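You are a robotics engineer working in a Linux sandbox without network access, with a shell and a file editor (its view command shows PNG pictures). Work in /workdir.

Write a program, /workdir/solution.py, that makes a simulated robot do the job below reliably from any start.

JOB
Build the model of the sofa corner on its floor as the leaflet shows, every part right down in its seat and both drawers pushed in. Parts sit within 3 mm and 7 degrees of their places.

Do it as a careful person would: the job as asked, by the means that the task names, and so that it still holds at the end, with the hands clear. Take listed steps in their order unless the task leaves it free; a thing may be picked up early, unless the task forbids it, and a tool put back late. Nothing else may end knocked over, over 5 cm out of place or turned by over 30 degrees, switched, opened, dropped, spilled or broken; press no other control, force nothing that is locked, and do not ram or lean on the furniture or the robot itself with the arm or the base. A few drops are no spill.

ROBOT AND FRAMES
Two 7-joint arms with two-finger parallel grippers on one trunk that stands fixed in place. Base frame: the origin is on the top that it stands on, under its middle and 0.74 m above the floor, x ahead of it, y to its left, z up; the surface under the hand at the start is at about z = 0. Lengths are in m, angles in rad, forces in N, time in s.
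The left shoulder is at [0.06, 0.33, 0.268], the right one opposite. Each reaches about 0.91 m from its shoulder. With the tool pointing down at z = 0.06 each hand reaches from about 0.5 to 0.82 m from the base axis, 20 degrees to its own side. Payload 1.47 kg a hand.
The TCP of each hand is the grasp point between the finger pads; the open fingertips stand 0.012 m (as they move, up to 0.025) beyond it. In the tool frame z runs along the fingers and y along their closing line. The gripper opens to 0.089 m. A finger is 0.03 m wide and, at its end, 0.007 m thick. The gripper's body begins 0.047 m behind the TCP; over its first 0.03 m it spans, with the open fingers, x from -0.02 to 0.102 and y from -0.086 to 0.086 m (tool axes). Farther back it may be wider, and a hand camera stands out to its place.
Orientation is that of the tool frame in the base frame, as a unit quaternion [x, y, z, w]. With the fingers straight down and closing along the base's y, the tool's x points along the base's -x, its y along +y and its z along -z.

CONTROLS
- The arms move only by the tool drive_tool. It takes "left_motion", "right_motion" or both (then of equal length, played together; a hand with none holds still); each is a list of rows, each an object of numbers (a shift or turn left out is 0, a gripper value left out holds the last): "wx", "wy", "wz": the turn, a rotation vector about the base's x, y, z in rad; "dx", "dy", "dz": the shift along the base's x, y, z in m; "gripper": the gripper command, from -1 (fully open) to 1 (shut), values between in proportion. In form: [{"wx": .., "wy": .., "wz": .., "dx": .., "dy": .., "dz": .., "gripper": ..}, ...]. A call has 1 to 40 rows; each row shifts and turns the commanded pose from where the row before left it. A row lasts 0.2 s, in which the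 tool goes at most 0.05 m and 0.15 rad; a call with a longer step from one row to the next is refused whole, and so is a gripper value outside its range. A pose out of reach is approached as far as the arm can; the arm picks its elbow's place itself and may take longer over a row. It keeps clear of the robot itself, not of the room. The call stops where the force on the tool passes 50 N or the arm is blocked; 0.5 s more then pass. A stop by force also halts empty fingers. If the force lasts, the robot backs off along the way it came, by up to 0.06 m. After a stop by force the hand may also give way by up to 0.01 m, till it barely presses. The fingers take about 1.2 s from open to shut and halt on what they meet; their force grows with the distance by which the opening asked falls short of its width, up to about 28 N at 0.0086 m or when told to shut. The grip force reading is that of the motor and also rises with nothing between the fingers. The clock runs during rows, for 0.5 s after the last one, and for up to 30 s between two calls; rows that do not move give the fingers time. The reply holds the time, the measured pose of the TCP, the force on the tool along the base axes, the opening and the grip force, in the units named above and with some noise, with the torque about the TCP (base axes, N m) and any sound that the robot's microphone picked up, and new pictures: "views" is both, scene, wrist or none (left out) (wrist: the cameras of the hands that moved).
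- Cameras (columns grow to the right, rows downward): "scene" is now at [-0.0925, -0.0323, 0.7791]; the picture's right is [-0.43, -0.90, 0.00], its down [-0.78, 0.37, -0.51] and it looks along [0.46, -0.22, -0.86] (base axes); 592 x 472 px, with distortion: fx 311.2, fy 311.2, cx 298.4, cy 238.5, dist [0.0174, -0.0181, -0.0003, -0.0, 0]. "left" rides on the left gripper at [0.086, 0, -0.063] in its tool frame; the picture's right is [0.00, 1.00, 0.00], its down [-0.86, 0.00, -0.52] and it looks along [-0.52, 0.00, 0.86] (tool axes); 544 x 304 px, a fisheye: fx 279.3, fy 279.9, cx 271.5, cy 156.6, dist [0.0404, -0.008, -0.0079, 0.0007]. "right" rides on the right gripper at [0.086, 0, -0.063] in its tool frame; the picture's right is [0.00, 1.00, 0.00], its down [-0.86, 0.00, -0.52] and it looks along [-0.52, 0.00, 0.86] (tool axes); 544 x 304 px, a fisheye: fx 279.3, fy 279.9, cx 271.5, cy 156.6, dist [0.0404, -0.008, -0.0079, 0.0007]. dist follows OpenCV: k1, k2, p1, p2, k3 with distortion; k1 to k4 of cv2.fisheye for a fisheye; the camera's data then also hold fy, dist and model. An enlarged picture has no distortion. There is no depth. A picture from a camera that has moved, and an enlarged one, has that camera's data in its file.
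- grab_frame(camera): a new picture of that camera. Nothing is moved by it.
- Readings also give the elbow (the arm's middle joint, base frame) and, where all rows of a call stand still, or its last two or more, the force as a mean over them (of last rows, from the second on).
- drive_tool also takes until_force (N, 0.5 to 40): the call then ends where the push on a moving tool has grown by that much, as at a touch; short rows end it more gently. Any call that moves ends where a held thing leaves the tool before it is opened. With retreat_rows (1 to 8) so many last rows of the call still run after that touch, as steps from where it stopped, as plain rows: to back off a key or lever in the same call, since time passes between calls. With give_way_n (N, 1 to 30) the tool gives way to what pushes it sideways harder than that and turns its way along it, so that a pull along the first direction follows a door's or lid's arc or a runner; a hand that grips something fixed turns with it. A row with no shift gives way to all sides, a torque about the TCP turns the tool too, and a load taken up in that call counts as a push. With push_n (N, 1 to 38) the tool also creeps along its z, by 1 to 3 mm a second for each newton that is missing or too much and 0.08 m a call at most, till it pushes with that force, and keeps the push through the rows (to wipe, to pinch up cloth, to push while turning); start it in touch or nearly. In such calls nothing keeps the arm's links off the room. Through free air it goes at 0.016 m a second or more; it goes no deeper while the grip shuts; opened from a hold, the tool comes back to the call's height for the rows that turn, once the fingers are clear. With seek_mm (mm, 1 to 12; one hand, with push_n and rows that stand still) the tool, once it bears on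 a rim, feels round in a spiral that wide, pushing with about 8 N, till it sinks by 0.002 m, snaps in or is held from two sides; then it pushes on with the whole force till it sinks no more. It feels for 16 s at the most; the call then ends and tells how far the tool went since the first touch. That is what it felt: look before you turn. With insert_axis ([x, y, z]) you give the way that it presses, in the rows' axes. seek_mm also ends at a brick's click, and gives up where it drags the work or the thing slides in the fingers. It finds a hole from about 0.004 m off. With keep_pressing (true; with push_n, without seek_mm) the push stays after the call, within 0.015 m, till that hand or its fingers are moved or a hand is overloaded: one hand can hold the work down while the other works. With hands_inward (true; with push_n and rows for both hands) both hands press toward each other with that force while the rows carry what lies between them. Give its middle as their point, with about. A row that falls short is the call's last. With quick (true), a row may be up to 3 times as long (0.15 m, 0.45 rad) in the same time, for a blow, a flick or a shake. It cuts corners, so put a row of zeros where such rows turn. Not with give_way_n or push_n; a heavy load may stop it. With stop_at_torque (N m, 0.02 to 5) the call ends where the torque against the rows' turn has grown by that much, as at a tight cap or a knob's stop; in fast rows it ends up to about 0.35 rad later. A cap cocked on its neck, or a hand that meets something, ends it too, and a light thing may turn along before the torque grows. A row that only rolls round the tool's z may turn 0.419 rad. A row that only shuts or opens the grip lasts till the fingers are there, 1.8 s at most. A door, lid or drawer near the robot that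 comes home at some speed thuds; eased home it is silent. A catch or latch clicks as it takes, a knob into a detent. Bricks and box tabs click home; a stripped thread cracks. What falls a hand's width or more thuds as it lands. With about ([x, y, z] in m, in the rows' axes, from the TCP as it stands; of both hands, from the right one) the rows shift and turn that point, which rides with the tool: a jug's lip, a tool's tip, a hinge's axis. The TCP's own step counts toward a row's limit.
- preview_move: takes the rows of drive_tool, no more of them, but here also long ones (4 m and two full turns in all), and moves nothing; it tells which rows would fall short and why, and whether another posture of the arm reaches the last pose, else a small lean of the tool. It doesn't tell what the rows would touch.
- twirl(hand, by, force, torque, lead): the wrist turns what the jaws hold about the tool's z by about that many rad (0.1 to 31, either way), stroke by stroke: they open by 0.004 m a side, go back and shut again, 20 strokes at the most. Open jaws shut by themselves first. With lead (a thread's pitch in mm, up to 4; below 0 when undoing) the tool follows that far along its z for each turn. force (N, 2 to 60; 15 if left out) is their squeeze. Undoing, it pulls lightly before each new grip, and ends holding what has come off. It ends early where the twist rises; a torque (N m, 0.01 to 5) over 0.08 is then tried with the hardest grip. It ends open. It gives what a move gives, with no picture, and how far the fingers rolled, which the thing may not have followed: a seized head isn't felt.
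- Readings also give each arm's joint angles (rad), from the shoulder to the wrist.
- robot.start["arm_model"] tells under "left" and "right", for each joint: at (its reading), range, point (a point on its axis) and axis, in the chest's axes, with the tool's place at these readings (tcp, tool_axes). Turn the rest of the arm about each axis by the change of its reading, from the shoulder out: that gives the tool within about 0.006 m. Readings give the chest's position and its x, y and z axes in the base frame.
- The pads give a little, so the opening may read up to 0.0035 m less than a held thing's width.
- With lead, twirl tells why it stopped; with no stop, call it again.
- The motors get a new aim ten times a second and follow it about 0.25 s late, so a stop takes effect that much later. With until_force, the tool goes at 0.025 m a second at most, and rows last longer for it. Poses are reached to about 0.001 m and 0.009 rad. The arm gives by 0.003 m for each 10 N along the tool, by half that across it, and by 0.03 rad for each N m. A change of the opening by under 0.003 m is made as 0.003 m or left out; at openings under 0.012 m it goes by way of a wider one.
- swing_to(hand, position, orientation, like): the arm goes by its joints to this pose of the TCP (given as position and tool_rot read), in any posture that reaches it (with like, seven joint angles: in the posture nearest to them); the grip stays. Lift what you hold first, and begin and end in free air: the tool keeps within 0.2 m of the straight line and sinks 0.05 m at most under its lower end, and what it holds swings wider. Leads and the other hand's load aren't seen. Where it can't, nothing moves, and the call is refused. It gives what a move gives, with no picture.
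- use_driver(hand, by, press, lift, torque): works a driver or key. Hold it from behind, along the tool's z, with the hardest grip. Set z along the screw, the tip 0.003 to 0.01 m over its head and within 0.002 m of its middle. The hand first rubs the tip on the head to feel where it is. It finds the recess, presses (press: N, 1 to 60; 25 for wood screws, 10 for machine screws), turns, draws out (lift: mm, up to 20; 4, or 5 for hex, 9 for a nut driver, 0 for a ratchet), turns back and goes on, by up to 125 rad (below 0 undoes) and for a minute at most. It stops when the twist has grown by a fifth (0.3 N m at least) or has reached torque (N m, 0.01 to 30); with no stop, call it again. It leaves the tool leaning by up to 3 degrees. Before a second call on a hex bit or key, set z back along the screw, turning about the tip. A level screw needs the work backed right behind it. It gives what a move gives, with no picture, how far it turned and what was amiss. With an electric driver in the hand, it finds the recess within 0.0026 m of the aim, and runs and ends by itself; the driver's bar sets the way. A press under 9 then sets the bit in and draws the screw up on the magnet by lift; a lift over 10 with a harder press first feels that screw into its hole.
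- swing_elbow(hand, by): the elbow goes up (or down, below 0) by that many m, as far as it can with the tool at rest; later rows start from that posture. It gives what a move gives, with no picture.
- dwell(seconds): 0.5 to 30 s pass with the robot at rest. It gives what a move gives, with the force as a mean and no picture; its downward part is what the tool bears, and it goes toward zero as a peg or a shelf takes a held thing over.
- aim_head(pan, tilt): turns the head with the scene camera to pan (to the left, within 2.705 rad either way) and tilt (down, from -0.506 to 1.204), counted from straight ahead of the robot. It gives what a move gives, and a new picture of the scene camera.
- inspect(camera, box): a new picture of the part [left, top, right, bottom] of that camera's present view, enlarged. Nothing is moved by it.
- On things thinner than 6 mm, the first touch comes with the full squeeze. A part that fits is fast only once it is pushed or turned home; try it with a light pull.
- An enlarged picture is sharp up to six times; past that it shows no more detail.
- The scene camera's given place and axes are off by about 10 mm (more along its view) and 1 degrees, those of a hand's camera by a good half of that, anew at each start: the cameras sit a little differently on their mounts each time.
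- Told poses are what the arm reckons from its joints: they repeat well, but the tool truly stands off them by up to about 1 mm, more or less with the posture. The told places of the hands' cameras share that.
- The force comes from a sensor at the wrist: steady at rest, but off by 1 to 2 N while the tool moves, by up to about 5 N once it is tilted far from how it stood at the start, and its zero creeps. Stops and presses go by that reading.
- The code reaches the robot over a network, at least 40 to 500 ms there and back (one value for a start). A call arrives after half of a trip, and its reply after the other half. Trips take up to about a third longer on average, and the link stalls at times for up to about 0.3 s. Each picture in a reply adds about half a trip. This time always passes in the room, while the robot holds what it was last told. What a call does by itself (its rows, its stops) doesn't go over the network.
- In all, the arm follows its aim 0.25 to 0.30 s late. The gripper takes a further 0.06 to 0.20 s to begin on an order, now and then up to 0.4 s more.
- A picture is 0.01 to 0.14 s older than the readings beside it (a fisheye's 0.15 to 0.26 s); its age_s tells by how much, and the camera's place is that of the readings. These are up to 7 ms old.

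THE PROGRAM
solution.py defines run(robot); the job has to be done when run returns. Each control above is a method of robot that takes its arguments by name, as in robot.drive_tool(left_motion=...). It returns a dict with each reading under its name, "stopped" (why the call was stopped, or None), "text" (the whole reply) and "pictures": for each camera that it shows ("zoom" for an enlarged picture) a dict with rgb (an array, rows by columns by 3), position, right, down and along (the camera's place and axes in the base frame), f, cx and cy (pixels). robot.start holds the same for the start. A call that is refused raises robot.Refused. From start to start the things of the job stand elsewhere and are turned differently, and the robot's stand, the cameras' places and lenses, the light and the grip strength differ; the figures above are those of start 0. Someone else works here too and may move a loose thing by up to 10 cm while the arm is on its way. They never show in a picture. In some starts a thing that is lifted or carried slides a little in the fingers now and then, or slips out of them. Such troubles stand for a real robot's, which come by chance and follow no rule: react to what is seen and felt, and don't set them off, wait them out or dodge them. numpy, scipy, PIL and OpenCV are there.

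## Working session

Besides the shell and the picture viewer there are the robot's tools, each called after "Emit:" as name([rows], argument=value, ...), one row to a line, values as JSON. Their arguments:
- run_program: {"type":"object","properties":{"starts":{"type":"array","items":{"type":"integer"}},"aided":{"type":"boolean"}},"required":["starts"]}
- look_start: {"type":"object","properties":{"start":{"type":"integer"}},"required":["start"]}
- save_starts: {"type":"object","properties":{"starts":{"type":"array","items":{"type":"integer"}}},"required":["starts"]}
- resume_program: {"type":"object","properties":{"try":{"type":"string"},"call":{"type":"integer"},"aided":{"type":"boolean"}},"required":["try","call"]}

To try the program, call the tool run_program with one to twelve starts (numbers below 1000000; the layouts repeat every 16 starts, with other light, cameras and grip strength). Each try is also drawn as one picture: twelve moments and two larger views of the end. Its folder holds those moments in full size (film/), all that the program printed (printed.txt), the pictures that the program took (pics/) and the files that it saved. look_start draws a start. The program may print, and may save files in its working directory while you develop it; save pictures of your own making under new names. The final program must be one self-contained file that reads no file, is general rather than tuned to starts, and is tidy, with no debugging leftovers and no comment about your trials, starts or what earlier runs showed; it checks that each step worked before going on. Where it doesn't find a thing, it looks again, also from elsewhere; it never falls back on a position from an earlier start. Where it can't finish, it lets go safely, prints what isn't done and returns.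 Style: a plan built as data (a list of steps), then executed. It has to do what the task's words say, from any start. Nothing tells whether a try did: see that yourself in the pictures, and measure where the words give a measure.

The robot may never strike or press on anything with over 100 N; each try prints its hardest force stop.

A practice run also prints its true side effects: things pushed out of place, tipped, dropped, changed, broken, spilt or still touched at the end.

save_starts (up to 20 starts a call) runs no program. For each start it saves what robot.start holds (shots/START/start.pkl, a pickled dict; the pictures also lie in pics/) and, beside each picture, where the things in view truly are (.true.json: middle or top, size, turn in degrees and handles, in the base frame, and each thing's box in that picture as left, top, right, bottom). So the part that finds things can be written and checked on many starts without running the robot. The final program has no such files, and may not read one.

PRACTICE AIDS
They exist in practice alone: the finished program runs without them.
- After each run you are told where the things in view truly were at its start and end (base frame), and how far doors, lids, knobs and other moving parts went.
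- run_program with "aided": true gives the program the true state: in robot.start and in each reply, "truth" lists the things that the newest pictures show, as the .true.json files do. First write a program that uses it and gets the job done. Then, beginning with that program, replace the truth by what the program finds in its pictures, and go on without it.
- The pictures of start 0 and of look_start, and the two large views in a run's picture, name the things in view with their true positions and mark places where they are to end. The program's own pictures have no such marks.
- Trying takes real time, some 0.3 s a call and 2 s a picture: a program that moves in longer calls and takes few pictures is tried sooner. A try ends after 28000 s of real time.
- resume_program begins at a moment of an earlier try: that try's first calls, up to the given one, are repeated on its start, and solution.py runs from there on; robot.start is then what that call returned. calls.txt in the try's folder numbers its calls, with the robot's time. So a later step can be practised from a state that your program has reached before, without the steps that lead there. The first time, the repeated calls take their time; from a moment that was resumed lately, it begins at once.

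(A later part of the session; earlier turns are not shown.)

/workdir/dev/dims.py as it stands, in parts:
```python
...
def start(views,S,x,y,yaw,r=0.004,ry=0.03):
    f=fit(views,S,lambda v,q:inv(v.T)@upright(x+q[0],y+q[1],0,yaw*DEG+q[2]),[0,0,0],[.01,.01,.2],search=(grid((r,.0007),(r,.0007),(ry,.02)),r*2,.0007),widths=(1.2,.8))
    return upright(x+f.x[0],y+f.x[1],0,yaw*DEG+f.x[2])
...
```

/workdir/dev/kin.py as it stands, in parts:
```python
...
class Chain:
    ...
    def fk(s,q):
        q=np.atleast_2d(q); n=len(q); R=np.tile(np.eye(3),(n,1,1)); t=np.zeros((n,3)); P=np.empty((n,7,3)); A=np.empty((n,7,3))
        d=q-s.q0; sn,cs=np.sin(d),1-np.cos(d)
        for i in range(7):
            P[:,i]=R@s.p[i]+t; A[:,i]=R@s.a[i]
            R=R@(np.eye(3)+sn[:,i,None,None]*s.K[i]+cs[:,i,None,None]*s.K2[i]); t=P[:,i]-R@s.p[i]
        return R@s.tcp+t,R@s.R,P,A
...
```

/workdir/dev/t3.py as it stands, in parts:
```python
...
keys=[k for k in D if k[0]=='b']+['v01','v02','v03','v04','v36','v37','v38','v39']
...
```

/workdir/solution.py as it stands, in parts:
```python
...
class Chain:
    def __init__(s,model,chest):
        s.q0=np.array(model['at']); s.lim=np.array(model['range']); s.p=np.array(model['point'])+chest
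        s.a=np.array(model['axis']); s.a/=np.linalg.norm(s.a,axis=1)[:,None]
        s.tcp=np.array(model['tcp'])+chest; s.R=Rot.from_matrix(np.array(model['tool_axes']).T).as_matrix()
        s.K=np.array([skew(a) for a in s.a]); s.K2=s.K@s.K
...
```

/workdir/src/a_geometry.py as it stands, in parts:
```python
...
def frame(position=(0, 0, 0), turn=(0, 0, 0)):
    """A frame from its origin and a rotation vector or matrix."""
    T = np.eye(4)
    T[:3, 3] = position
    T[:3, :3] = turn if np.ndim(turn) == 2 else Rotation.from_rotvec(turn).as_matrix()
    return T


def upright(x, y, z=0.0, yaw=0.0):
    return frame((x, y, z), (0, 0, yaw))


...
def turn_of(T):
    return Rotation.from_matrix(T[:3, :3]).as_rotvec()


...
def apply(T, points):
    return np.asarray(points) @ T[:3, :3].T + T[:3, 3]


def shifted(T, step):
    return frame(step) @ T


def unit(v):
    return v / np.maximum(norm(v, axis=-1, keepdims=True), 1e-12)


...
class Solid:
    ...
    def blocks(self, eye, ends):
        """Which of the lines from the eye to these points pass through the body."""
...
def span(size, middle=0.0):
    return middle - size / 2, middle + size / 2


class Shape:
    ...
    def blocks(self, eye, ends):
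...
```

```bash
cd /workdir && for d in runs/00[2-6]*; do echo $d; ls $d/pics | tr '\n' ' ' | cut -c1-700; echo; done; cat dev/mont.py dev/pm.py; sed -n 1,80p dev/dims.py
```

```text
runs/002_start1
000_left.json 000_left.png 000_right.json 000_right.png 000_scene.json 000_scene.png 

runs/003_start4
000_left.json 000_left.png 000_right.json 000_right.png 000_scene.json 000_scene.png 

runs/004_start4
000_left.json 000_left.png 000_right.json 000_right.png 000_scene.json 000_scene.png 001_left.json 001_left.png 001_right.json 001_right.png 001_scene.json 001_scene.png 002_scene.json 002_scene.png 003_zoom.json 003_zoom.png 004_zoom.json 004_zoom.png 005_zoom.json 005_zoom.png 006_zoom.json 006_zoom.png 007_zoom.json 007_zoom.png 008_zoom.json 008_zoom.png 009_zoom.json 009_zoom.png 010_zoom.json 010_zoom.png 011_zoom.json 011_zoom.png 012_zoom.json 012_zoom.png 

runs/005_start8
000_left.json 000_left.png 000_right.json 000_right.png 000_scene.json 000_scene.png 001_left.json 001_left.png 002_left.json 002_left.png 003_zoom.json 003_zoom.png 004_zoom.json 004_zoom.png 005_zoom.json 005_zoom.png 006_zoom.json 006_zoom.png 007_zoom.json 007_zoom.png 008_zoom.json 008_zoom.png 010_zoom.json 010_zoom.png 011_zoom.json 011_zoom.png 012_zoom.json 012_zoom.png 013_zoom.json 013_zoom.png 014_zoom.json 014_zoom.png 015_zoom.json 015_zoom.png 016_zoom.json 016_zoom.png 017_zoom.json 017_zoom.png 018_zoom.json 018_zoom.png 019_zoom.json 019_zoom.png 

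runs/006_start7
000_left.json 000_left.png 000_right.json 000_right.png 000_scene.json 000_scene.png 002_right.json 002_right.png 003_zoom.json 003_zoom.png 004_zoom.json 004_zoom.png 005_zoom.json 005_zoom.png 007_zoom.json 007_zoom.png 008_zoom.json 008_zoom.png 009_zoom.json 009_zoom.png 010_right.json 010_right.png 011_zoom.json 011_zoom.png 012_zoom.json 012_zoom.png 013_zoom.json 013_zoom.png 015_zoom.json 015_zoom.png 016_zoom.json 016_zoom.png 017_right.json 017_right.png 018_right.json 018_right.png 019_left.json 019_left.png 020_scene.json 020_scene.png 021_scene.json 021_scene.png 022_scene.json 022_scene.png 

import sys,cv2,numpy as np
# usage: mont.py out cols scale [rot] files...
out,cols,sc=sys.argv[1],int(sys.argv[2]),float(sys.argv[3]); fs=sys.argv[4:]
rot=False
if fs[0]=='rot': rot=True; fs=fs[1:]
ims=[cv2.imread(f) for f in fs]
if rot: ims=[i[::-1,::-1].copy() for i in ims]
H=max(i.shape[0] for i in ims); W=max(i.shape[1] for i in ims)
rows=-(-len(ims)//cols); M=np.zeros((rows*H,cols*W,3),np.uint8)
for k,i in enumerate(ims):
    cv2.putText(i,fs[k].split('/')[-1][:-4],(3,14),0,0.45,(0,0,255),1)
    M[k//cols*H:k//cols*H+i.shape[0],k%cols*W:k%cols*W+i.shape[1]]=i
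if sc!=1: M=cv2.resize(M,None,fx=sc,fy=sc,interpolation=cv2.INTER_AREA if sc<1 else cv2.INTER_CUBIC)
cv2.imwrite(out,M)
import sys,cv2,numpy as np,pickle
out,cols,sc,key=sys.argv[1],int(sys.argv[2]),float(sys.argv[3]),sys.argv[4]; fs=sys.argv[5:]
ims=[pickle.load(open(f,'rb'))[key]['rgb'][::-1,::-1,::-1].copy() for f in fs]
H=max(i.shape[0] for i in ims); W=max(i.shape[1] for i in ims)
rows=-(-len(ims)//cols); M=np.zeros((rows*H,cols*W,3),np.uint8)
for k,i in enumerate(ims):
    cv2.putText(i,fs[k].split('/')[-1][:-4],(3,20),0,0.7,(0,0,255),2)
    M[k//cols*H:k//cols*H+i.shape[0],k%cols*W:k%cols*W+i.shape[1]]=i
if sc!=1: M=cv2.resize(M,None,fx=sc,fy=sc,interpolation=cv2.INTER_AREA)
cv2.imwrite(out,M)
exec(open('/workdir/dev/t3.py').read().split("D.update")[0])
src=open('/workdir/dev/t2.py').read(); exec(src[src.index("def measure"):src.index("if __name__")])
x=pickle.load(open('dev/floorfit3.pkl','rb')); FIX={'right':twist(x[21:27]*MM),'left':twist(x[27:33]*MM)}
def VV(k): return View(D[k]['zoom'],FIX[D[k]['hand']],cover=[(FING,tool(D[k]))])
def gn(views,make,p,pose,sp,widths=(1,.7,.5,.35,.25,.2,.2),verbose=True,sv=0.25):
    p=np.array(p,float); n=len(p); y=np.r_[p,0,0,0,np.zeros(3*len(views))]; y0=y.copy(); s=np.r_[np.broadcast_to(sp,n),3,3,30,np.full(3*len(views),sv)]
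    def L(i,y): return inv(views[i].T)@frame(y[n+3+3*i:n+6+3*i]*MM)@pose@upright(y[n]*MM,y[n+1]*MM,0,y[n+2]*MM)
    for w in widths:
        S=make(y[:n]); meas=[measure(v,S,L(i,y),w) for i,v in enumerate(views)]
        def res(y,S=None):
            S=S or make(y[:n]); return np.concatenate([dist(v,S,L(i,y),meas[i][0]) for i,v in enumerate(views)])
        r0=res(y,S); J=np.stack([np.clip((res(y+0.02*d,None if k<n else S)-r0)/0.02,-20,20) for k,d in enumerate(np.eye(len(y)))],1); w0=np.concatenate([m[1] for m in meas])**2
        st=np.zeros(len(y))
        for _ in range(5):
            W=w0/(1+((r0+J@st)/max(1,3*w))**2)**2; st=np.linalg.solve((J.T*W)@J+np.diag(s**-2.),-(J.T*W)@r0+(y0-y)/s**2)
        y=y+st
    T=pose@upright(y[n]*MM,y[n+1]*MM,0,y[n+2]*MM)
    if verbose: print(y[:n],'pose',T[:2,3]*1e3,round(yaw_of(T)/DEG,1),'res',np.median(np.abs(r0)).round(2))
    return y[:n],[overlay(v,[(make(y[:n]),v.T@L(i,y))],2,crop=20) for i,v in enumerate(views)]
def lathe(*profs,**k): return [turned(p,**k) for p in profs]
def leg(p): a,b,z1,c,z2,z3,d,z4,e=p; return Shape(lathe([(0,a-1),(1,a),(z1,a)],[(z1,b),(z2,c),(z3,c)],[(z3,d),(z4,d),(39,e)]))
def rbox(p): return Shape([box(span(p[0]),span(p[1]),(0,p[2]),rounded=p[3])])
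def trestle(p): a,b,h,t,u,w,r,z,e=p; return Shape([box(span(a),span(b),(0,u)),box(span(a),span(b),(h-t,h)),box(span(a),(b/2-w,b/2),(u,h-t)),box(span(a),(-b/2,w-b/2),(u,h-t)),turned([(h,r),(z,r),(50,e)])])
def sbox(p): return Shape([box(span(p[0]),span(p[1]),(0,p[2]))])
def stand(p): r,h,c,z1,z2,d,z3,e=p; return Shape(lathe([(0,r),(h,r)],[(z1,c),(z2,c)],[(z2,d),(z3,d),(112,e)],creases=True))
def shade(p): return Shape(lathe([(0,p[0]),(p[2],p[1])],creases=True))
def side(p): return Shape([box(span(p[0]),span(p[1]),(0,p[2]))],[circle(p[3],p[4],p[2],p[5])])
def vase(p): a,z1,b,z2,c,z3,z4,d,e,h=p; return Shape(lathe([(0,a),(z1,a)],[(z1,b),(z2,c),(z3,c),(z4,d)],[(z4,d),(h,e)],creases=True))
def drawer(p): a,b,h,k,l,z0,z1=p; return Shape([box(span(a),(24-b,24),(0,h)),box(span(k),(24-b-l,24-b),(z0,z1))])
def window(p): return Shape([box(span(p[0]),span(p[1]),(20,p[2]))])
def start(views,S,x,y,yaw,r=0.004,ry=0.03):
    f=fit(views,S,lambda v,q:inv(v.T)@upright(x+q[0],y+q[1],0,yaw*DEG+q[2]),[0,0,0],[.01,.01,.2],search=(grid((r,.0007),(r,.0007),(ry,.02)),r*2,.0007),widths=(1.2,.8))
    return upright(x+f.x[0],y+f.x[1],0,yaw*DEG+f.x[2])
JOBS=dict(
 leg=(leg,['v24','v25'],[4.15,4.4,10,6.5,22,32,3.3,37,2],(.425,.297,161),1),
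 pad=(rbox,['v29'],[64,41,14,4],(.133,.204,-151),.4),
 arm=(rbox,['v30','v31','v32'],[17,41,32,4],(.473,.117,160),.5),
 back=(rbox,['v33','v34','v35'],[168,15,50,4],(.508,.452,88),.5),
 base=(rbox,['v26','v27','v28'],[168,58,16,2.5],(.318,.351,-103),.7),
 trestle=(trestle,['v05','v06','v07'],[12,48,42,7,10,5,3.2,48,1.7],(.153,-.095,-75),1),
 top=(sbox,['v08','v09'],[104,54,9],(.069,-.144,99),.5),
 stand=(stand,['v10','v11','v12'],[16,8,5.5,84,102,3,110,1.7],(.234,-.205,0),1.5),
 shade=(shade,['v13','v14'],[17.5,16.5,27],(.361,-.447,0),.5),
 side=(side,['v15','v16'],[100,40,78,28,0,7.5],(.477,-.032,89),1),
 vase=(vase,['v17','v18'],[7,10,7,18,9.5,27,35,4.5,6,42],(.335,-.155,0),2),
 drawer=(drawer,['v19','v20','v21'],[43,36,20,12,12,4,16],(.347,-.361,-71),1),
 window=(window,['v22','v23'],[200,12,146],(.47,-.31,-90),2))
if __name__=='__main__':
  ims=[]
  for name in sys.argv[1:]:
    make,ks,p,(x,y,yaw),sp=JOBS[name]; V=[VV(k) for k in ks]; print(name,end=' ')
    T=start(V,make(p),x,y,yaw,*((0.025,0.0) if name=='vase' else (0.02,0.1) if name=='window' else (0.003,0.02)))
    ims+=gn(V,make,p,T,sp)[1]
  sheet(ims,5,cell=300)
```

```bash
cd /workdir && rm -f pics/m.png && python dev/mont.py pics/m.png 4 0.5 runs/004_start4/pics/002_scene.png runs/004_start4/pics/00[3-9]_zoom.png runs/004_start4/pics/01[0-2]_zoom.png && rm -f pics/m2.png && python dev/pm.py pics/m2.png 6 0.4 zoom runs/007_start4/v{01,03,05,08,09,10,13,14,15,16,17,19,20,22,23,24,26,33}*.pkl
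```

```text
(no output)
```

View /workdir/pics/m.png

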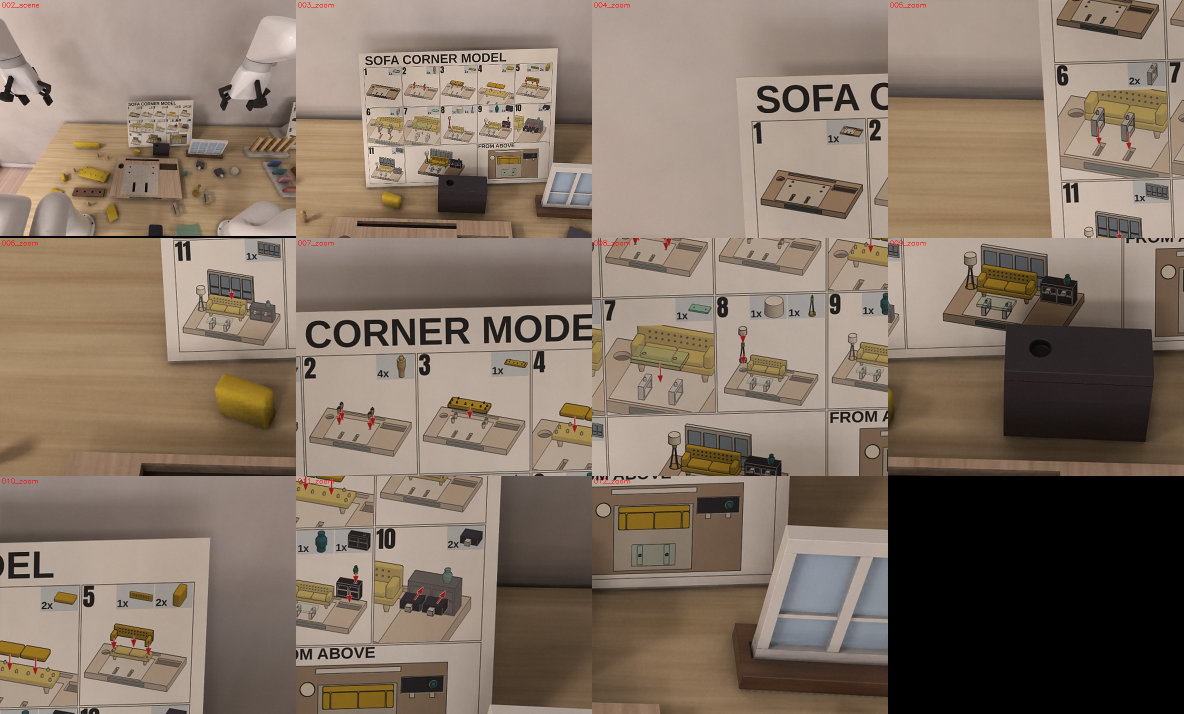

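View /workdir/pics/m2.png

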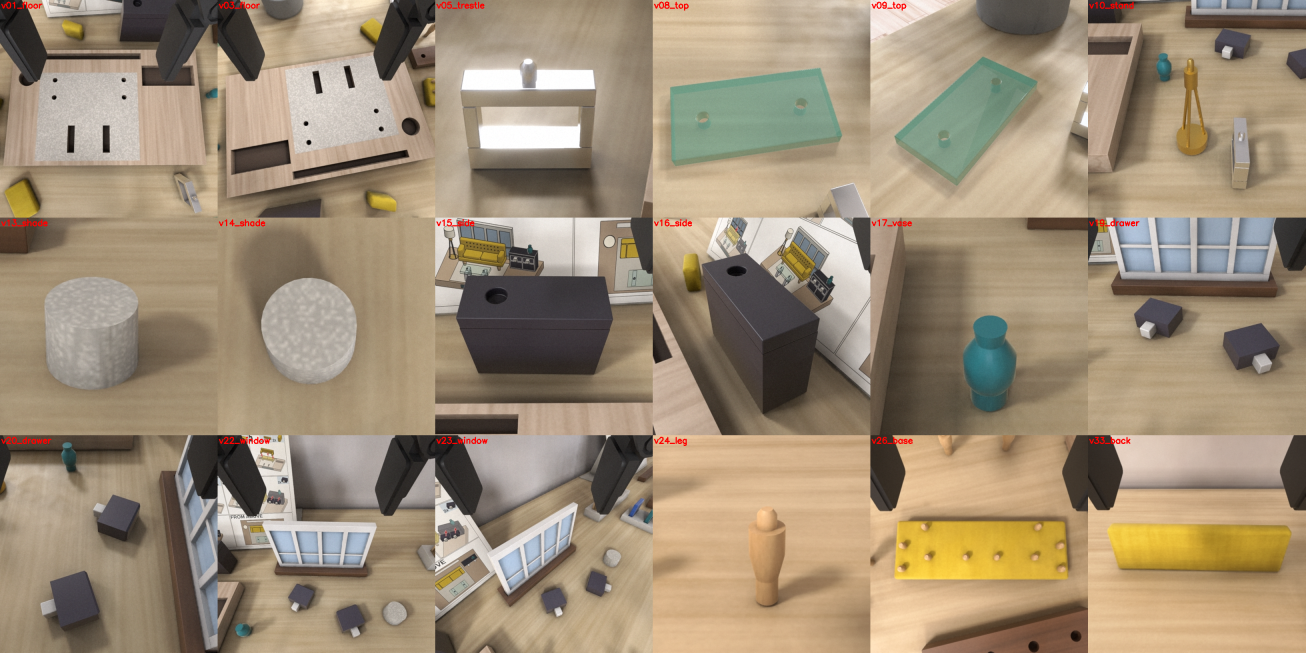

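```bash
cd /workdir && grep -n "FING" -A6 dev/t3.py | head -30; python - <<'E'
import pickle,numpy as np
exec(open('dev/kin.py').read())
np.set_printoptions(precision=4,suppress=True,linewidth=170)
s=pickle.load(open('shots/4/start.pkl','rb'))
print([k for k in s.keys()])
for h in('left','right'):
    c=Chain(s['arm_model'][h],np.array(s['chest position']))
    p,R,P,A=c.fk(np.array([0,0,0,1.75,0,1.39,0.]))
    print(h,p,'\n',np.c_[P[0],A[0]],R[0])
print({k:(v if k!='rgb' else v.shape) for k,v in s['pictures']['left'].items()})
for n in range(16):
    s=pickle.load(open(f'shots/{n}/start.pkl','rb'))
    print(n,np.round(s['left_position'],2),np.round(s['right_position'],2),np.round(s['left_joint angles'],1),np.round(s['right_joint angles'],1),np.round(s['chest position'],4))
E
cat runs/009_start4/calls.txt | head -30; cut -c1-420 runs/009_start4/printed.txt
```

```text
3:FING=Shape([box((-19,19),(s*42,s*62)[::s],(-40,15)) for s in(-1,1)]+[box((-25,25),(s*40,s*90)[::s],(-60,-25)) for s in (-1,1)])
4-D.update({'b'+f.split('/')[-1][1:3]:pickle.load(open(f,'rb')) for f in sorted(glob.glob('runs/008_start4/v*.pkl'))})
5-keys=[k for k in D if k[0]=='b']+['v01','v02','v03','v04','v36','v37','v38','v39']
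6:vs={k:View(D[k]['zoom'],cover=[(FING,tool(D[k]))]) for k in keys}
7-x=pickle.load(open('dev/floorfit.pkl','rb')); x[0]=30; x[3]=4.4; x[6:8]=12.8,48.8; x[9:11]=201,13; x[13:15]=101,41; x[17]=16.5
8-F0=upright(0.3387,0.086,0,-np.pi/2)
9-def L(k,x):
10-    c=x[21:27] if D[k]['hand']=='right' else x[27:33]
11-    return inv(vs[k].told@twist(c*MM))@F0@upright(x[18]*MM,x[19]*MM,0,x[20]*MM)
12-loc={k:L(k,x) for k in keys}
['stopped', 'text', 'time_s', 'left_position', 'left_tool_rot', 'left_ft_force', 'left_ft_torque', 'left_finger_gap', 'left_grip_force', 'left_joint angles', 'left_elbow', 'right_position', 'right_tool_rot', 'right_ft_force', 'right_ft_torque', 'right_finger_gap', 'right_grip_force', 'right_joint angles', 'right_elbow', 'chest position', 'chest axes', 'head pan, tilt', 'pictures', 'arm_model']
left [[0.5398 0.33   0.3295]] 
 [[ 0.06    0.3299  0.268   0.      0.     -1.    ]
 [ 0.06    0.3299  0.268  -0.0001  1.      0.    ]
 [ 0.0601  0.3299  0.561  -0.0001  0.     -1.    ]
 [ 0.1125  0.33    0.561  -0.0001  1.      0.    ]
 [ 0.4634  0.33    0.5762 -0.984  -0.0002  0.1783]
 [ 0.4634  0.33    0.5762 -0.0002  1.     -0.    ]
 [ 0.5396  0.33    0.4793 -0.0015  0.      1.    ]] [[ 1.      0.0001  0.0015]
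 [ 0.0001 -1.     -0.    ]
 [ 0.0015  0.     -1.    ]]
right [[ 0.5397 -0.3301  0.3296]] 
 [[ 0.06   -0.3301  0.268   0.      0.      1.    ]
 [ 0.06   -0.3301  0.268   0.      1.      0.    ]
 [ 0.06   -0.3301  0.561  -0.0001  0.      1.    ]
 [ 0.1125 -0.3301  0.5611  0.      1.     -0.    ]
 [ 0.4634 -0.3301  0.5762  0.984  -0.     -0.1783]
 [ 0.4634 -0.3301  0.5762 -0.      1.     -0.0001]
 [ 0.5395 -0.3301  0.4794  0.0015 -0.0001 -1.    ]] [[ 1.     -0.      0.0015]
 [-0.     -1.     -0.0001]
 [ 0.0015  0.0001 -1.    ]]
{'position': array([0.307 , 0.2438, 0.4016]), 'right': array([-0.0006,  1.    , -0.0009]), 'down': array([0.854 , 0.0009, 0.5203]), 'along': array([ 0.5203, -0.0004, -0.854 ]), 'f': 279.3, 'cx': 271.5, 'cy': 156.6, 'fy': 279.9, 'dist': array([ 0.0404, -0.008 , -0.0079,  0.0007]), 'model': 'fisheye', 'age_s': 0.154, 'rgb': (304, 544, 3)}
0 [ 0.39 -0.05  0.28] [ 0.07 -0.73  0.3 ] [ 0.8  0.1  0.1  1.8 -0.   1.3 -2.3] [-1.5 -0.3 -0.1  2.1 -0.   1.3  1.6] [-0.0001 -0.0001  0.268 ]
1 [ 0.46 -0.    0.29] [ 0.55 -0.33  0.29] [ 0.6  0.2  0.2  1.7 -0.   1.3 -2.4] [ 1.8 -0.6 -1.5  1.8 -0.6  1.5 -2.7] [-0.      0.      0.2681]
2 [ 0.39 -0.04  0.32] [ 0.07 -0.73  0.26] [ 0.8  0.1  0.1  1.7 -0.   1.4 -2.3] [-1.5 -0.3 -0.1  2.2 -0.   1.2  1.6] [-0.     0.     0.268]
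3 [0.41 0.21 0.32] [ 0.37 -0.13  0.33] [ 0.7 -0.4 -0.3  2.1 -0.1  1.4 -2.7] [ 1.1 -0.4 -0.4  2.1 -0.2  1.4 -2.4] [-0.     -0.      0.2681]
4 [0.39 0.24 0.34] [ 0.39 -0.06  0.3 ] [ 1.4 -0.8 -0.8  2.1 -0.5  1.6 -2.3] [ 0.6 -0.2  0.1  2.   0.   1.3 -2.5] [ 0.     -0.0001  0.268 ]
5 [ 0.46 -0.    0.33] [ 0.07 -0.73  0.29] [ 0.5  0.2  0.2  1.6 -0.   1.4 -2.4] [-1.5 -0.3 -0.   2.1 -0.   1.3  1.6] [0.     0.     0.2679]
6 [ 0.46 -0.    0.35] [ 0.09 -0.73  0.36] [ 0.4  0.2  0.3  1.5 -0.   1.5 -2.4] [-1.5 -0.3 -0.   1.9 -0.   1.5  1.6] [ 0.     -0.0001  0.2679]
7 [0.42 0.2  0.28] [ 0.42 -0.19  0.29] [ 0.7 -0.4 -0.3  2.2 -0.1  1.3 -2.7] [ 1.4 -0.5 -0.9  2.1 -0.4  1.4 -2.4] [0.     0.0002 0.268 ]
8 [ 0.46 -0.    0.28] [ 0.09 -0.73  0.29] [ 0.5  0.2  0.2  1.7 -0.   1.3 -2.4] [-1.4 -0.3 -0.   2.1 -0.   1.3  1.7] [ 0.0001 -0.0001  0.2679]
9 [ 0.46 -0.02  0.25] [ 0.07 -0.73  0.31] [ 0.5  0.2  0.2  1.7 -0.   1.2 -2.4] [-1.5 -0.3 -0.   2.1 -0.   1.3  1.6] [ 0.    -0.     0.268]
10 [ 0.46 -0.02  0.29] [ 0.07 -0.73  0.29] [ 0.7  0.2  0.1  1.6 -0.   1.3 -2.4] [-1.6 -0.3  0.   2.1  0.   1.3  1.6] [0.     0.     0.2679]
11 [ 0.46 -0.04  0.26] [ 0.07 -0.73  0.25] [ 0.5  0.2  0.2  1.7 -0.1  1.2 -2.4] [-1.5 -0.2 -0.   2.2 -0.   1.2  1.6] [ 0.0001 -0.      0.2679]
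12 [0.37 0.12 0.31] [ 0.37 -0.14  0.34] [ 1.1 -0.4 -0.4  2.1 -0.1  1.4 -2.4] [ 1.1 -0.4 -0.4  2.1 -0.2  1.4 -2.4] [-0.0001 -0.0001  0.2681]
13 [0.38 0.08 0.31] [ 0.51 -0.36  0.26] [ 0.8 -0.3 -0.2  2.1 -0.   1.3 -2.5] [-1.5  0.8  1.9  2.  -0.8  1.5 -2.6] [0.0001 0.     0.2681]
14 [ 0.45 -0.09  0.26] [ 0.07 -0.73  0.36] [ 0.8  0.3  0.   1.5 -0.   1.3 -2.3] [-1.5 -0.3 -0.   1.9 -0.   1.5  1.6] [0.     0.     0.2679]
15 [0.46 0.03 0.26] [ 0.5  -0.43  0.32] [ 0.4  0.1  0.2  1.8 -0.   1.2 -2.5] [-1.2 -0.2  0.9  1.9  0.1  1.4  2.8] [0.0001 0.0001 0.2678]
1 3.6 s swing_to
2 6.2 s swing_to
3 9.3 s swing_to
4 10.9 s swing_to
5 12.4 s swing_to
6 12.6 s preview_move
7 14.3 s drive_tool
8 14.6 s preview_move
9 18.4 s drive_tool
10 18.6 s preview_move
11 21.7 s drive_tool
12 21.9 s preview_move
13 26.4 s drive_tool
14 26.6 s preview_move
15 28.4 s drive_tool
16 28.6 s preview_move
17 29.9 s drive_tool
18 30.1 s preview_move
19 31.1 s drive_tool
20 31.3 s preview_move
21 33.2 s drive_tool
22 33.5 s preview_move
23 37.8 s drive_tool
24 38.0 s preview_move
25 40.7 s drive_tool
26 40.9 s preview_move
27 45.2 s drive_tool
28 49.4 s swing_to
29 52.2 s swing_to
30 52.4 s preview_move
swing [ 0.14 -0.8   0.33] dq 2.46 t 3.6 qerr 0.396
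swing [0.54 0.33 0.33] dq 1.44 t 2.6 qerr 0.12
swing [0.54 0.33 0.33] dq 2.0 t 3.1 qerr 0.112
swing [0.48 0.1  0.33] dq 0.39 t 1.6 qerr 0.148
swing [0.54 0.33 0.33] dq 0.36 t 1.5 qerr 0.099
left [0.45, 0.45, 0.2] err [-0.4 -1.1  0. ] 5 1.9 PV {'stopped': None, 'text': 'every row is in reach', 'every row is in reach': '', 'truth': [{'name': 'model sofa leg', 'centre': [0.425, 0.297, 0.02], 'size': [0.013, 0.013, 0.039], 'yaw': 161.0, 'tilt': 0, 'foot_top_z': [0.0, 0.039]}, {'name': 'model sofa leg', 'centre': [0.332, 0.465, 0.02], 'size': [0.013, 0.013, 0.039], 'yaw': -76.0, 'tilt': 0, 'foot_top_z': [0.0
left [0.35, 0.0, 0.2] err [ 0.2  1.2 -0.1] 11 4.1 PV every row is in reach
left [0.35, -0.2, 0.25] err [ 0.3 -0.9  0.6] 8 3.3 PV every row is in reach
left [0.25, 0.2, 0.15] err [  5.7 -21.4   5.2] 10 4.7 PV left hand would fall short: row 10 (row 10: joint 2, 4 at its end (1 is at the shoulder); short by 0.022 m and 0.035 rad; another posture of the arm reaches the last pose)
left [0.12, 0.17, 0.12] err [-0.2  1.1  0. ] 4 2.0 PV every row is in reach
left [0.2, 0.33, 0.12] err [-37.  -72.1  -0.2] 4 1.5 PV left hand would fall short: row 3, 4 (row 3: the arm would meet the robot's body; short by 0.036 m and 0.105 rad; another posture of the arm reaches the last pose)
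left [0.16, 0.33, 0.12] err [  3.4 -72.5  -0.2] 2 1.2 PV left hand would fall short: row 1, 2 (row 1: the arm would meet the robot's body; short by 0.036 m and 0.122 rad; no clear posture reaches the last pose from here; it does with the tool turned by [0.0, 0.262, 0.0] rad about the base axes)
left [0.4, 0.33, 0.15] err [-0.1  0.4  0. ] 6 2.1 PV every row is in reach
left [0.4, 0.33, 0.15] err [0.2 0.4 0.1] 18 4.6 PV every row is in reach
left [0.4, 0.33, 0.15] err [0.  0.4 0. ] 10 2.9 PV every row is in reach
left [0.4, 0.33, 0.35] err [ 0.1 -0.1  1.4] 17 4.5 PV every row is in reach
swing [0.14 0.8  0.33] dq 2.92 t 4.2 qerr 0.122
swing [ 0.54 -0.33  0.33] dq 1.0 t 2.8 qerr 0.257
right [0.3, -0.5, 0.2] err [-0.2 -0.4 -0.4] 8 2.7 PV every row is in reach
right [0.35, 0.1, 0.15] err [0.7 1.2 0.5] 14 4.6 PV every row is in reach
right [0.16, 0.3, 0.15] err [ 65.4 -67.8  -0.1] 7 2.0 PV right hand would fall short: row 5, 6, 7 (row 5: the arm would meet the other arm; short by 0.016 m and 0.0 rad; no clear posture reaches the last pose from here)
right [0.12, -0.1, 0.15] err [-1.2  1.2  1. ] 8 3.3 PV every row is in reach
right [0.3, -0.3, 0.2] err [ 1.3 -0.6 -0.3] 7 2.4 PV every row is in reach
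right [0.1, -0.5, 0.12] err [-1.7  0.9  0.4] 12 3.3 PV every row is in reach
right [0.1, -0.43, 0.1] err [ 0.3  0.  -0.1] 3 1.6 PV every row is in reach
```

```bash
cd /workdir && cat > src/b_space.py <<'E'


# ---------------------------------------------------------------------------
# Room taken up by things: blocks with round edges, each a 5 x 3 array of
# middle, three half sides and radius
# ---------------------------------------------------------------------------

def block(x, y, z, radius=0.0):
    """A block over the ranges x, y and z (mm)."""
    low, high = np.sort([x, y, z], axis=1).T * MM
    return np.vstack([(low + high) / 2, np.diag((high - low) / 2 - radius * MM), [radius * MM, 0, 0]])


def capsule(a, b, radius):
    a, b = np.broadcast_arrays(np.asarray(a, float), b)
    return np.stack([(a + b) / 2, (b - a) / 2, 0 * a, 0 * a, 0 * a + (radius, 0, 0)], -2)


def carried(T, blocks):
    """The blocks at one frame, or at each of many."""
    moved = np.asarray(blocks) @ np.swapaxes(T[..., None, :3, :3], -1, -2)
    moved[..., 0, :] += T[..., None, :3, 3]
    moved[..., 4, :] = np.asarray(blocks)[..., 4, :]
    return moved


def nearest(blocks, points):
    """The points of the blocks' cores that are nearest to these."""
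    middle, sides = blocks[..., 0, :], blocks[..., 1:4, :]
    share = np.einsum("...ij,...j->...i", sides, points - middle) / (dot(sides, sides) + 1e-12)
    return middle + np.einsum("...i,...ij->...j", np.clip(share, -1, 1), sides)


def clearance(blocks, others, far=0.03):
    """For each set of blocks the least gap to the others, up to far; below 0 where they meet."""
    flat = blocks.reshape(-1, 5, 3)
    gaps = np.full(len(flat), far)
    extent = np.abs(flat[:, 1:4]).sum(1) + flat[:, 4, :1] + far
    low, high = (flat[:, 0] - extent).T.copy(), (flat[:, 0] + extent).T.copy()
    for other in others:
        size = np.abs(other[1:4]).sum(0) + other[4, 0]
        near = np.flatnonzero((low < (other[0] + size)[:, None]).all(0) & (high > (other[0] - size)[:, None]).all(0))
        if not len(near):
            continue
        a = flat[near]
        here = a[:, 0]
        for _ in range(4):
            there = nearest(other, here)
            here = nearest(a, there)
        sides = np.concatenate([a[:, 1:4], np.broadcast_to(other[1:4], (len(a), 3, 3))], 1)
        axes = unit(np.concatenate([sides, (here - there)[:, None]], 1))
        apart = np.abs(dot(axes, (a[:, 0] - other[0])[:, None])) - np.abs(axes @ sides.transpose(0, 2, 1)).sum(2)
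        gaps[near] = np.minimum(gaps[near], apart.max(1) - a[:, 4, 0] - other[4, 0])
    return gaps.reshape(blocks.shape[:-2]).min(-1)


# ---------------------------------------------------------------------------
# The hand and the arm
# ---------------------------------------------------------------------------

OPEN = 0.0888
DOWN = frame(turn=(0, np.pi, 0))


def fingertip(gap):
    """How far the fingertips stand beyond the TCP."""
    return np.sqrt(0.0575 ** 2 - (gap / 2 - 0.008) ** 2) - 0.0326


def finger_ranges(gap):
    inner, tip = gap / 2 / MM, fingertip(gap) / MM
    return [((-x, x), sorted((side * y0, side * y1)), z) for side in (-1, 1) for x, y0, y1, z in (
        (16, inner, inner + 7, (tip - 38, tip)),
        (8, inner + 7, inner + 14, (tip - 38, tip - 10)),
        (16, inner, inner + 28, (tip - 54, tip - 36)))]


def hand_blocks(gap):
    """Fingers, knuckles, body and camera in the tool frame."""
    return np.array([block(*ranges) for ranges in finger_ranges(gap)] + [
        block((-20, 20), span(gap / MM + 84), (-105, fingertip(gap) / MM - 54), 8),
        block((-40, 40), (-55, 55), (-160, -75), 25),
        block((-62, -30), (-25, 25), (-115, -72), 5),
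        block((20, 104), (-24, 24), (-100, -47), 5)])


class Chain:
    """The joints of one arm. All methods take many postures at once."""

    def __init__(self, model, chest):
        self.zero = np.array(model["at"])
        self.low, self.high = np.array(model["range"]).T
        self.points = apply(chest, model["point"])
        self.axes = unit(np.array(model["axis"]) @ chest[:3, :3].T)
        self.tool = chest @ frame(model["tcp"], Rotation.from_matrix(np.array(model["tool_axes"]).T).as_matrix())
        self.cross = np.cross(np.eye(3), self.axes[:, None])
        self.foot = self.points[0] * (1, 1, 0)
        self.sense = np.sign(self.axes[0, 2])

    def forward(self, q):
        """Tool frames, and the joints' points and axes."""
        q = np.atleast_2d(q) - self.zero
        turns = (np.eye(3) + np.sin(q)[..., None, None] * self.cross
                 + (1 - np.cos(q))[..., None, None] * (self.cross @ self.cross))
        T = np.tile(np.eye(4), (len(q), 1, 1))
        points, axes = np.empty((2, len(q), 7, 3))
        for i in range(7):
            points[:, i] = T[:, :3, :3] @ self.points[i] + T[:, :3, 3]
            axes[:, i] = T[:, :3, :3] @ self.axes[i]
            T[:, :3, :3] = T[:, :3, :3] @ turns[:, i]
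            T[:, :3, 3] = points[:, i] - T[:, :3, :3] @ self.points[i]
        return T @ self.tool, points, axes

    def solve(self, goals, q, rounds):
        """Postures for these tool frames, reached from q by the least motion, and what they miss by."""
        for _ in range(rounds):
            T, points, axes = self.forward(q)
            turn = Rotation.from_matrix(goals[:, :3, :3] @ T[:, :3, :3].transpose(0, 2, 1)).as_rotvec()
            miss = np.c_[goals[:, :3, 3] - T[:, :3, 3], 0.25 * turn]
            rates = np.concatenate([np.cross(axes, T[:, None, :3, 3] - points), 0.25 * axes], 2)
            step = (rates @ np.linalg.solve(rates.transpose(0, 2, 1) @ rates + 2e-4 * np.eye(6), miss[..., None]))[..., 0]
            q = q + step / np.maximum(1, np.abs(step).max(1, keepdims=True) / 0.5)
        return q, norm(miss, axis=1)

    def follow(self, paths, q):
        """The postures along paths of tool frames, and the most that each path is missed by."""
        q = np.broadcast_to(q, (len(paths), 7))
        postures, worst = [], np.zeros(len(paths))
        for goals in paths.transpose(1, 0, 2, 3):
            q, miss = self.solve(goals, q, 3)
            postures.append(q)
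            worst = np.maximum(worst, miss)
        return np.stack(postures, 1), worst

    def leeway(self, q):
        return np.minimum(q - self.low, self.high - q).min(-1)

    def poised(self, bearing, roll=0.0):
        """The posture with the elbow up and the tool high and pointing down, toward this bearing."""
        return np.stack(np.broadcast_arrays(self.sense * bearing, -0.1, 0.0, 1.85, 0.0, 1.39, roll), -1)

    def links(self, q):
        """Blocks of the column, upper arm, elbow, forearm and wrist."""
        T, points, axes = self.forward(q)
        shoulder, bend, elbow, wrist, roll = points[:, [0, 2, 3, 4, 6]].transpose(1, 0, 2)
        along, tool = unit(wrist - elbow), T[:, :3, 2]
        return np.stack([capsule(self.foot, shoulder, 0.066),
                         capsule(shoulder - 0.03 * axes[:, 1], shoulder + 0.03 * axes[:, 1], 0.066),
                         capsule(shoulder, bend, 0.06),
                         capsule(elbow - 0.03 * axes[:, 3], elbow + 0.03 * axes[:, 3], 0.06),
                         capsule(wrist + 0.26 * axes[:, 4] * np.sign(dot(axes[:, 4], -along))[:, None], wrist, 0.055),
                         capsule(wrist - 0.04 * axes[:, 5], wrist + 0.04 * axes[:, 5], 0.05),
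                         capsule(roll - 0.11 * tool, roll, 0.045)], 1)
E
cat > dev/build.py <<'E'
# usage: build.py [extra files...]  -> solution.py = src/*.py + extras
import sys,glob
txt=''.join(open(f).read() for f in sorted(glob.glob('/workdir/src/*.py')))
for f in sys.argv[1:]: txt+='\n\n'+open(f).read()
open('/workdir/solution.py','w').write(txt); print(len(txt.splitlines()),'lines')
E
cat > dev/x1.py <<'E'
import pickle,time
def run(robot):
    S=robot.start; st={'r':S}
    chest=frame(S['chest position'],np.array(S['chest axes']).T)
    ch={h:Chain(S['arm_model'][h],chest) for h in('left','right')}
    def call(n,**k):
        r=getattr(robot,n)(**k)
        if 'left_position' in r: st['r']=r
        if r['stopped']: print('STOP',r['stopped'])
        return r
    def tool(h): return frame(st['r'][h+'_position'],Rotation.from_quat(st['r'][h+'_tool_rot']).as_matrix())
    def sw(h,q):
        T=ch[h].forward(q)[0][0]
        call('swing_to',hand=h,position=T[:3,3].tolist(),orientation=Rotation.from_matrix(T[:3,:3]).as_quat().tolist(),like=list(map(float,q)))
    def rows(A,B,n):
        v=np.r_[B[:3,3]-A[:3,3],turn_of(B@inv(A))]/n
        return [dict(zip(('dx','dy','dz','wx','wy','wz'),map(float,v)))]*n
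    def mv(h,B,still=0):
        A=tool(h); n=int(max(1,np.ceil(norm(B[:3,3]-A[:3,3])/.045),np.ceil(norm(turn_of(B@inv(A)))/.14)))
        return call('drive_tool',**{h+'_motion':rows(A,B,n)+[{}]*still})
    def err(h,B): A=tool(h); return (np.r_[A[:3,3]-B[:3,3],turn_of(A@inv(B))]*1e3).round(1)
    def dn(x,y,z,yaw,tilt=0,roll=0): return upright(x,y,z,yaw)@frame(turn=(0,-tilt,0))@frame(turn=(roll,0,0))@DOWN
    sw('right',ch['right'].poised(-1.4)); sw('left',ch['left'].poised(-0.5)); h='left'
    print(np.round(st['r']['left_joint angles'],2))
    for B,still in ((dn(.35,.1,.2,3.),0),(dn(.4,-.1,.22,2.),3),(dn(.3,.1,.2,2.5),6)):
        mv(h,B,still); print('arrive',still,err(h,B))
        for _ in range(2): call('dwell',seconds=0.5); print('  dwell',err(h,B))
        call('drive_tool',left_motion=[{}]); print('  zero ',err(h,B))
        call('drive_tool',left_motion=[{}]); print('  zero ',err(h,B))
        for _ in range(2): mv(h,B,2); print('  corr ',err(h,B))
        for d in (0.3,0.3,-0.6):
            call('drive_tool',left_motion=[{'dx':d*MM},{},{}]); print('  step',d,err(h,B))
        call('drive_tool',left_motion=[{'dz':-2*MM}]*20); print('  down40',err(h,B))
        call('drive_tool',left_motion=[{'dz':2*MM}]*20,until_force=5); print('  up40',err(h,B))
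    print(st['r']['text'])
    rng=np.random.default_rng(0); log=[]
    for h,o in(('left','right'),('right','left')):
        sg=1 if h=='left' else -1
        sw(o,ch[o].poised(-sg*1.4))
        for bearing in (-1.2,-0.7,0.0,0.9):
          for roll in (-2,0,2):
            sw(h,ch[h].poised(sg*bearing,roll)); A=tool(h); q=st['r'][h+'_joint angles']; qo=st['r'][o+'_joint angles']
            for k in range(12):
                kind=k%3 if bearing<-0.5 else 0
                if kind==0: a=sg*bearing+rng.uniform(-.7,.7); p=ch[h].foot+0.08*np.array([np.cos(a),np.sin(a),0])
                elif kind==1: p=ch[o].foot+np.r_[rng.uniform(0,.1),sg*rng.uniform(0,.1),0]
                else: p=np.r_[rng.uniform(0,.06),rng.uniform(-.1,.1),0]
                p[2]=rng.uniform(.02,.12)
                R=frame(turn=(0,0,rng.uniform(-.8,.8)))@frame(turn=np.r_[rng.normal(size=2)*.35*(k>=4),0])@A
                B=frame(p,R[:3,:3]); u=unit((p-A[:3,3])*(1,1,0)); M=shifted(B,-0.22*u)
                rw=rows(A,M,8)+rows(M,B,32)
                t=robot.preview_move(**{h+'_motion':rw})['text']
                log.append((h,q,qo,A,rw,t))
    pickle.dump((S['arm_model'],chest,log),open('prev.pkl','wb'))
E
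python dev/build.py dev/x1.py
```

```text
560 lines
```

Emit:
run_program(starts=[4], aided=true)

```text
start 4: the program ran to its end; ended at 232 s after 352 calls; force stops 0; side effects: none; picture: runs/010_start4/film.png
truly, at the start (base frame, m): model sofa leg middle [0.425, 0.297, 0.02], turned 161.0 degrees; model sofa leg middle [0.332, 0.465, 0.02], turned -76.0 degrees; model sofa leg middle [0.435, 0.361, 0.02], turned -34.0 degrees; model sofa leg middle [0.161, 0.322, 0.02], turned -122.0 degrees; model sofa base middle [0.318, 0.351, 0.012], turned -103.0 degrees; model seat pad middle [0.206, 0.516, 0.007], turned 77.0 degrees; model armrest middle [0.29, 0.507, 0.016], turned 122.0 degrees; model seat pad middle [0.133, 0.204, 0.007], turned -151.0 degrees; model armrest middle [0.473, 0.117, 0.016], turned 160.0 degrees; model sofa back middle [0.508, 0.452, 0.025], turned 88.0 degrees; model table trestle middle [0.153, -0.095, 0.025], turned -75.0 degrees; model table trestle middle [0.208, -0.25, 0.025], turned -94.0 degrees; model table top middle [0.069, -0.144, 0.005], turned 99.0 degrees; model lamp stand middle [0.234, -0.205, 0.056], turned -166.0 degrees; model lampshade middle [0.361, -0.447, 0.014], turned -4.0 degrees; model sideboard middle [0.477, -0.032, 0.039], turned 89.0 degrees
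truly, at the end (base frame, m): model sofa leg middle [0.425, 0.297, 0.02], turned 161.0 degrees; model sofa leg middle [0.332, 0.465, 0.02], turned -76.0 degrees; model sofa leg middle [0.435, 0.361, 0.02], turned -34.0 degrees; model sofa leg middle [0.161, 0.322, 0.02], turned -122.0 degrees; model sofa base middle [0.318, 0.351, 0.012], turned -103.0 degrees; model seat pad middle [0.206, 0.516, 0.007], turned 77.0 degrees; model armrest middle [0.29, 0.507, 0.016], turned 122.0 degrees; model seat pad middle [0.133, 0.204, 0.007], turned -151.0 degrees; model armrest middle [0.473, 0.117, 0.016], turned 160.0 degrees; model sofa back middle [0.508, 0.452, 0.025], turned 88.0 degrees; model table trestle middle [0.153, -0.095, 0.025], turned -75.0 degrees; model table trestle middle [0.208, -0.25, 0.025], turned -94.0 degrees; model table top middle [0.069, -0.144, 0.005], turned 99.0 degrees; model lamp stand middle [0.234, -0.205, 0.056], turned -166.0 degrees; model lampshade middle [0.361, -0.447, 0.014], turned -4.0 degrees; model sideboard middle [0.477, -0.032, 0.039], turned 89.0 degrees
[ 0.56 -0.1  -0.06  1.85 -0.01  1.39  0.01]
arrive 0 [-0.6  0.7 -0.1 -6.   0.4  1.5]
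  dwell [-0.4  0.6  0.4 -8.   0.6 -0.6]
  dwell [-0.4  0.6  0.4 -8.   0.6 -0.6]
  zero  [-0.4  0.6  0.4 -8.   0.6 -0.6]
  zero  [-0.4  0.6  0.4 -8.   0.6 -0.6]
  corr  [-0.3 -0.6 -0.5  2.1  1.9 -0.6]
  corr  [ 0.5  0.4  0.6  2.1  1.9 -0.6]
  step 0.3 [ 0.4  0.4  0.5  2.1  1.9 -0.6]
  step 0.3 [ 0.4  0.4  0.5  2.1  1.9 -0.6]
  step -0.6 [ 0.4  0.4  0.5  2.1  1.9 -0.6]
  down40 [  0.5  -0.1 -39.9   2.3   3.9  -0.6]
  up40 [ 0.   0.3 -0.1  2.1  1.9 -0.6]
arrive 3 [ 0.7  0.1  0.5 -0.6  2.8  2.8]
  dwell [ 0.7  0.2  0.3 -0.6  2.8  2.8]
  dwell [ 0.7  0.2  0.3 -0.6  2.8  2.8]
  zero  [ 0.7  0.2  0.3 -0.6  2.8  2.8]
  zero  [ 0.7  0.2  0.3 -0.6  2.8  2.8]
  corr  [-0.3 -0.1  0.1 -0.6  2.8  2.8]
  corr  [ 0.   0.2 -0.1  0.1 -7.2 -6.1]
  step 0.3 [ 0.   0.1 -0.1  0.1 -7.2 -6.1]
  step 0.3 [ 1.3  0.3 -0.1  0.1 -7.2 -6.1]
  step -0.6 [ 0.   0.3 -0.2  0.1 -7.2 -6.1]
  down40 [  0.4  -0.4 -40.6   0.1  -7.2  -6.1]
  up40 [ 0.4  0.1  0.   0.1 -7.2 -6.1]
arrive 6 [-0.4  0.  -0.6  1.3 -2.5 -3.8]
  dwell [-0.4  0.  -0.6  1.3 -2.5 -3.8]
  dwell [-0.4  0.1 -0.6  1.3 -2.5 -3.8]
  zero  [-0.4  0.  -0.6  1.3 -2.5 -3.8]
  zero  [-0.4  0.  -0.6  1.3 -2.5 -3.8]
  corr  [ 0.4  0.   0.2 -1.9  7.   5. ]
  corr  [-0.5 -0.1  0.4  1.3 -2.5  5. ]
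  step 0.3 [ 0.7  0.2  0.1  1.3 -2.5  5. ]
  step 0.3 [ 0.6  0.2  0.1  1.3 -2.5  5. ]
  step -0.6 [ 0.3  0.2  0.   1.3 -2.5 -3.8]
  down40 [ -0.3   0.  -40.1   1.3  -2.5  -3.2]
  up40 [-0.3  0.1  0.5 -1.3 -3.8 -3.2]
time_s: 76.6
left_position: [0.2997, 0.1001, 0.2005]
left_tool_rot: [0.949, -0.317, 0.002, 0.0]
left_ft_force: [0.1, 0.1, -0.6]
left_ft_torque: [-0.02, 0.01, 0.0]
left_finger_gap: 0.0888
left_grip_force: 0.1
left_joint angles: [0.597, -0.45, 0.157, 2.55, 0.077, 1.035, 0.054]
left_elbow: [-0.012, 0.3689, 0.554]
right_position: [0.1363, -0.7736, 0.3332]
right_tool_rot: [0.765, -0.644, 0.0, 0.003]
right_ft_force: [0.0, 0.0, -0.2]
right_ft_torque: [0.0, 0.0, 0.0]
right_finger_gap: 0.0888
right_grip_force: 0.1
right_joint angles: [-1.36, -0.101, -0.037, 1.852, -0.007, 1.388, 0.002]
right_elbow: [0.0631, -0.353, 0.565]
left joints allow a turn about the tool's z of: [4.189, -3.665]
chest position: [0.0, -0.0001, 0.268]
chest axes: [[1.0, 0.0, 0.0], [0.0, 1.0, 0.0], [0.0, 0.0, 1.0]]
head pan, tilt: [0.108, 1.122]
```

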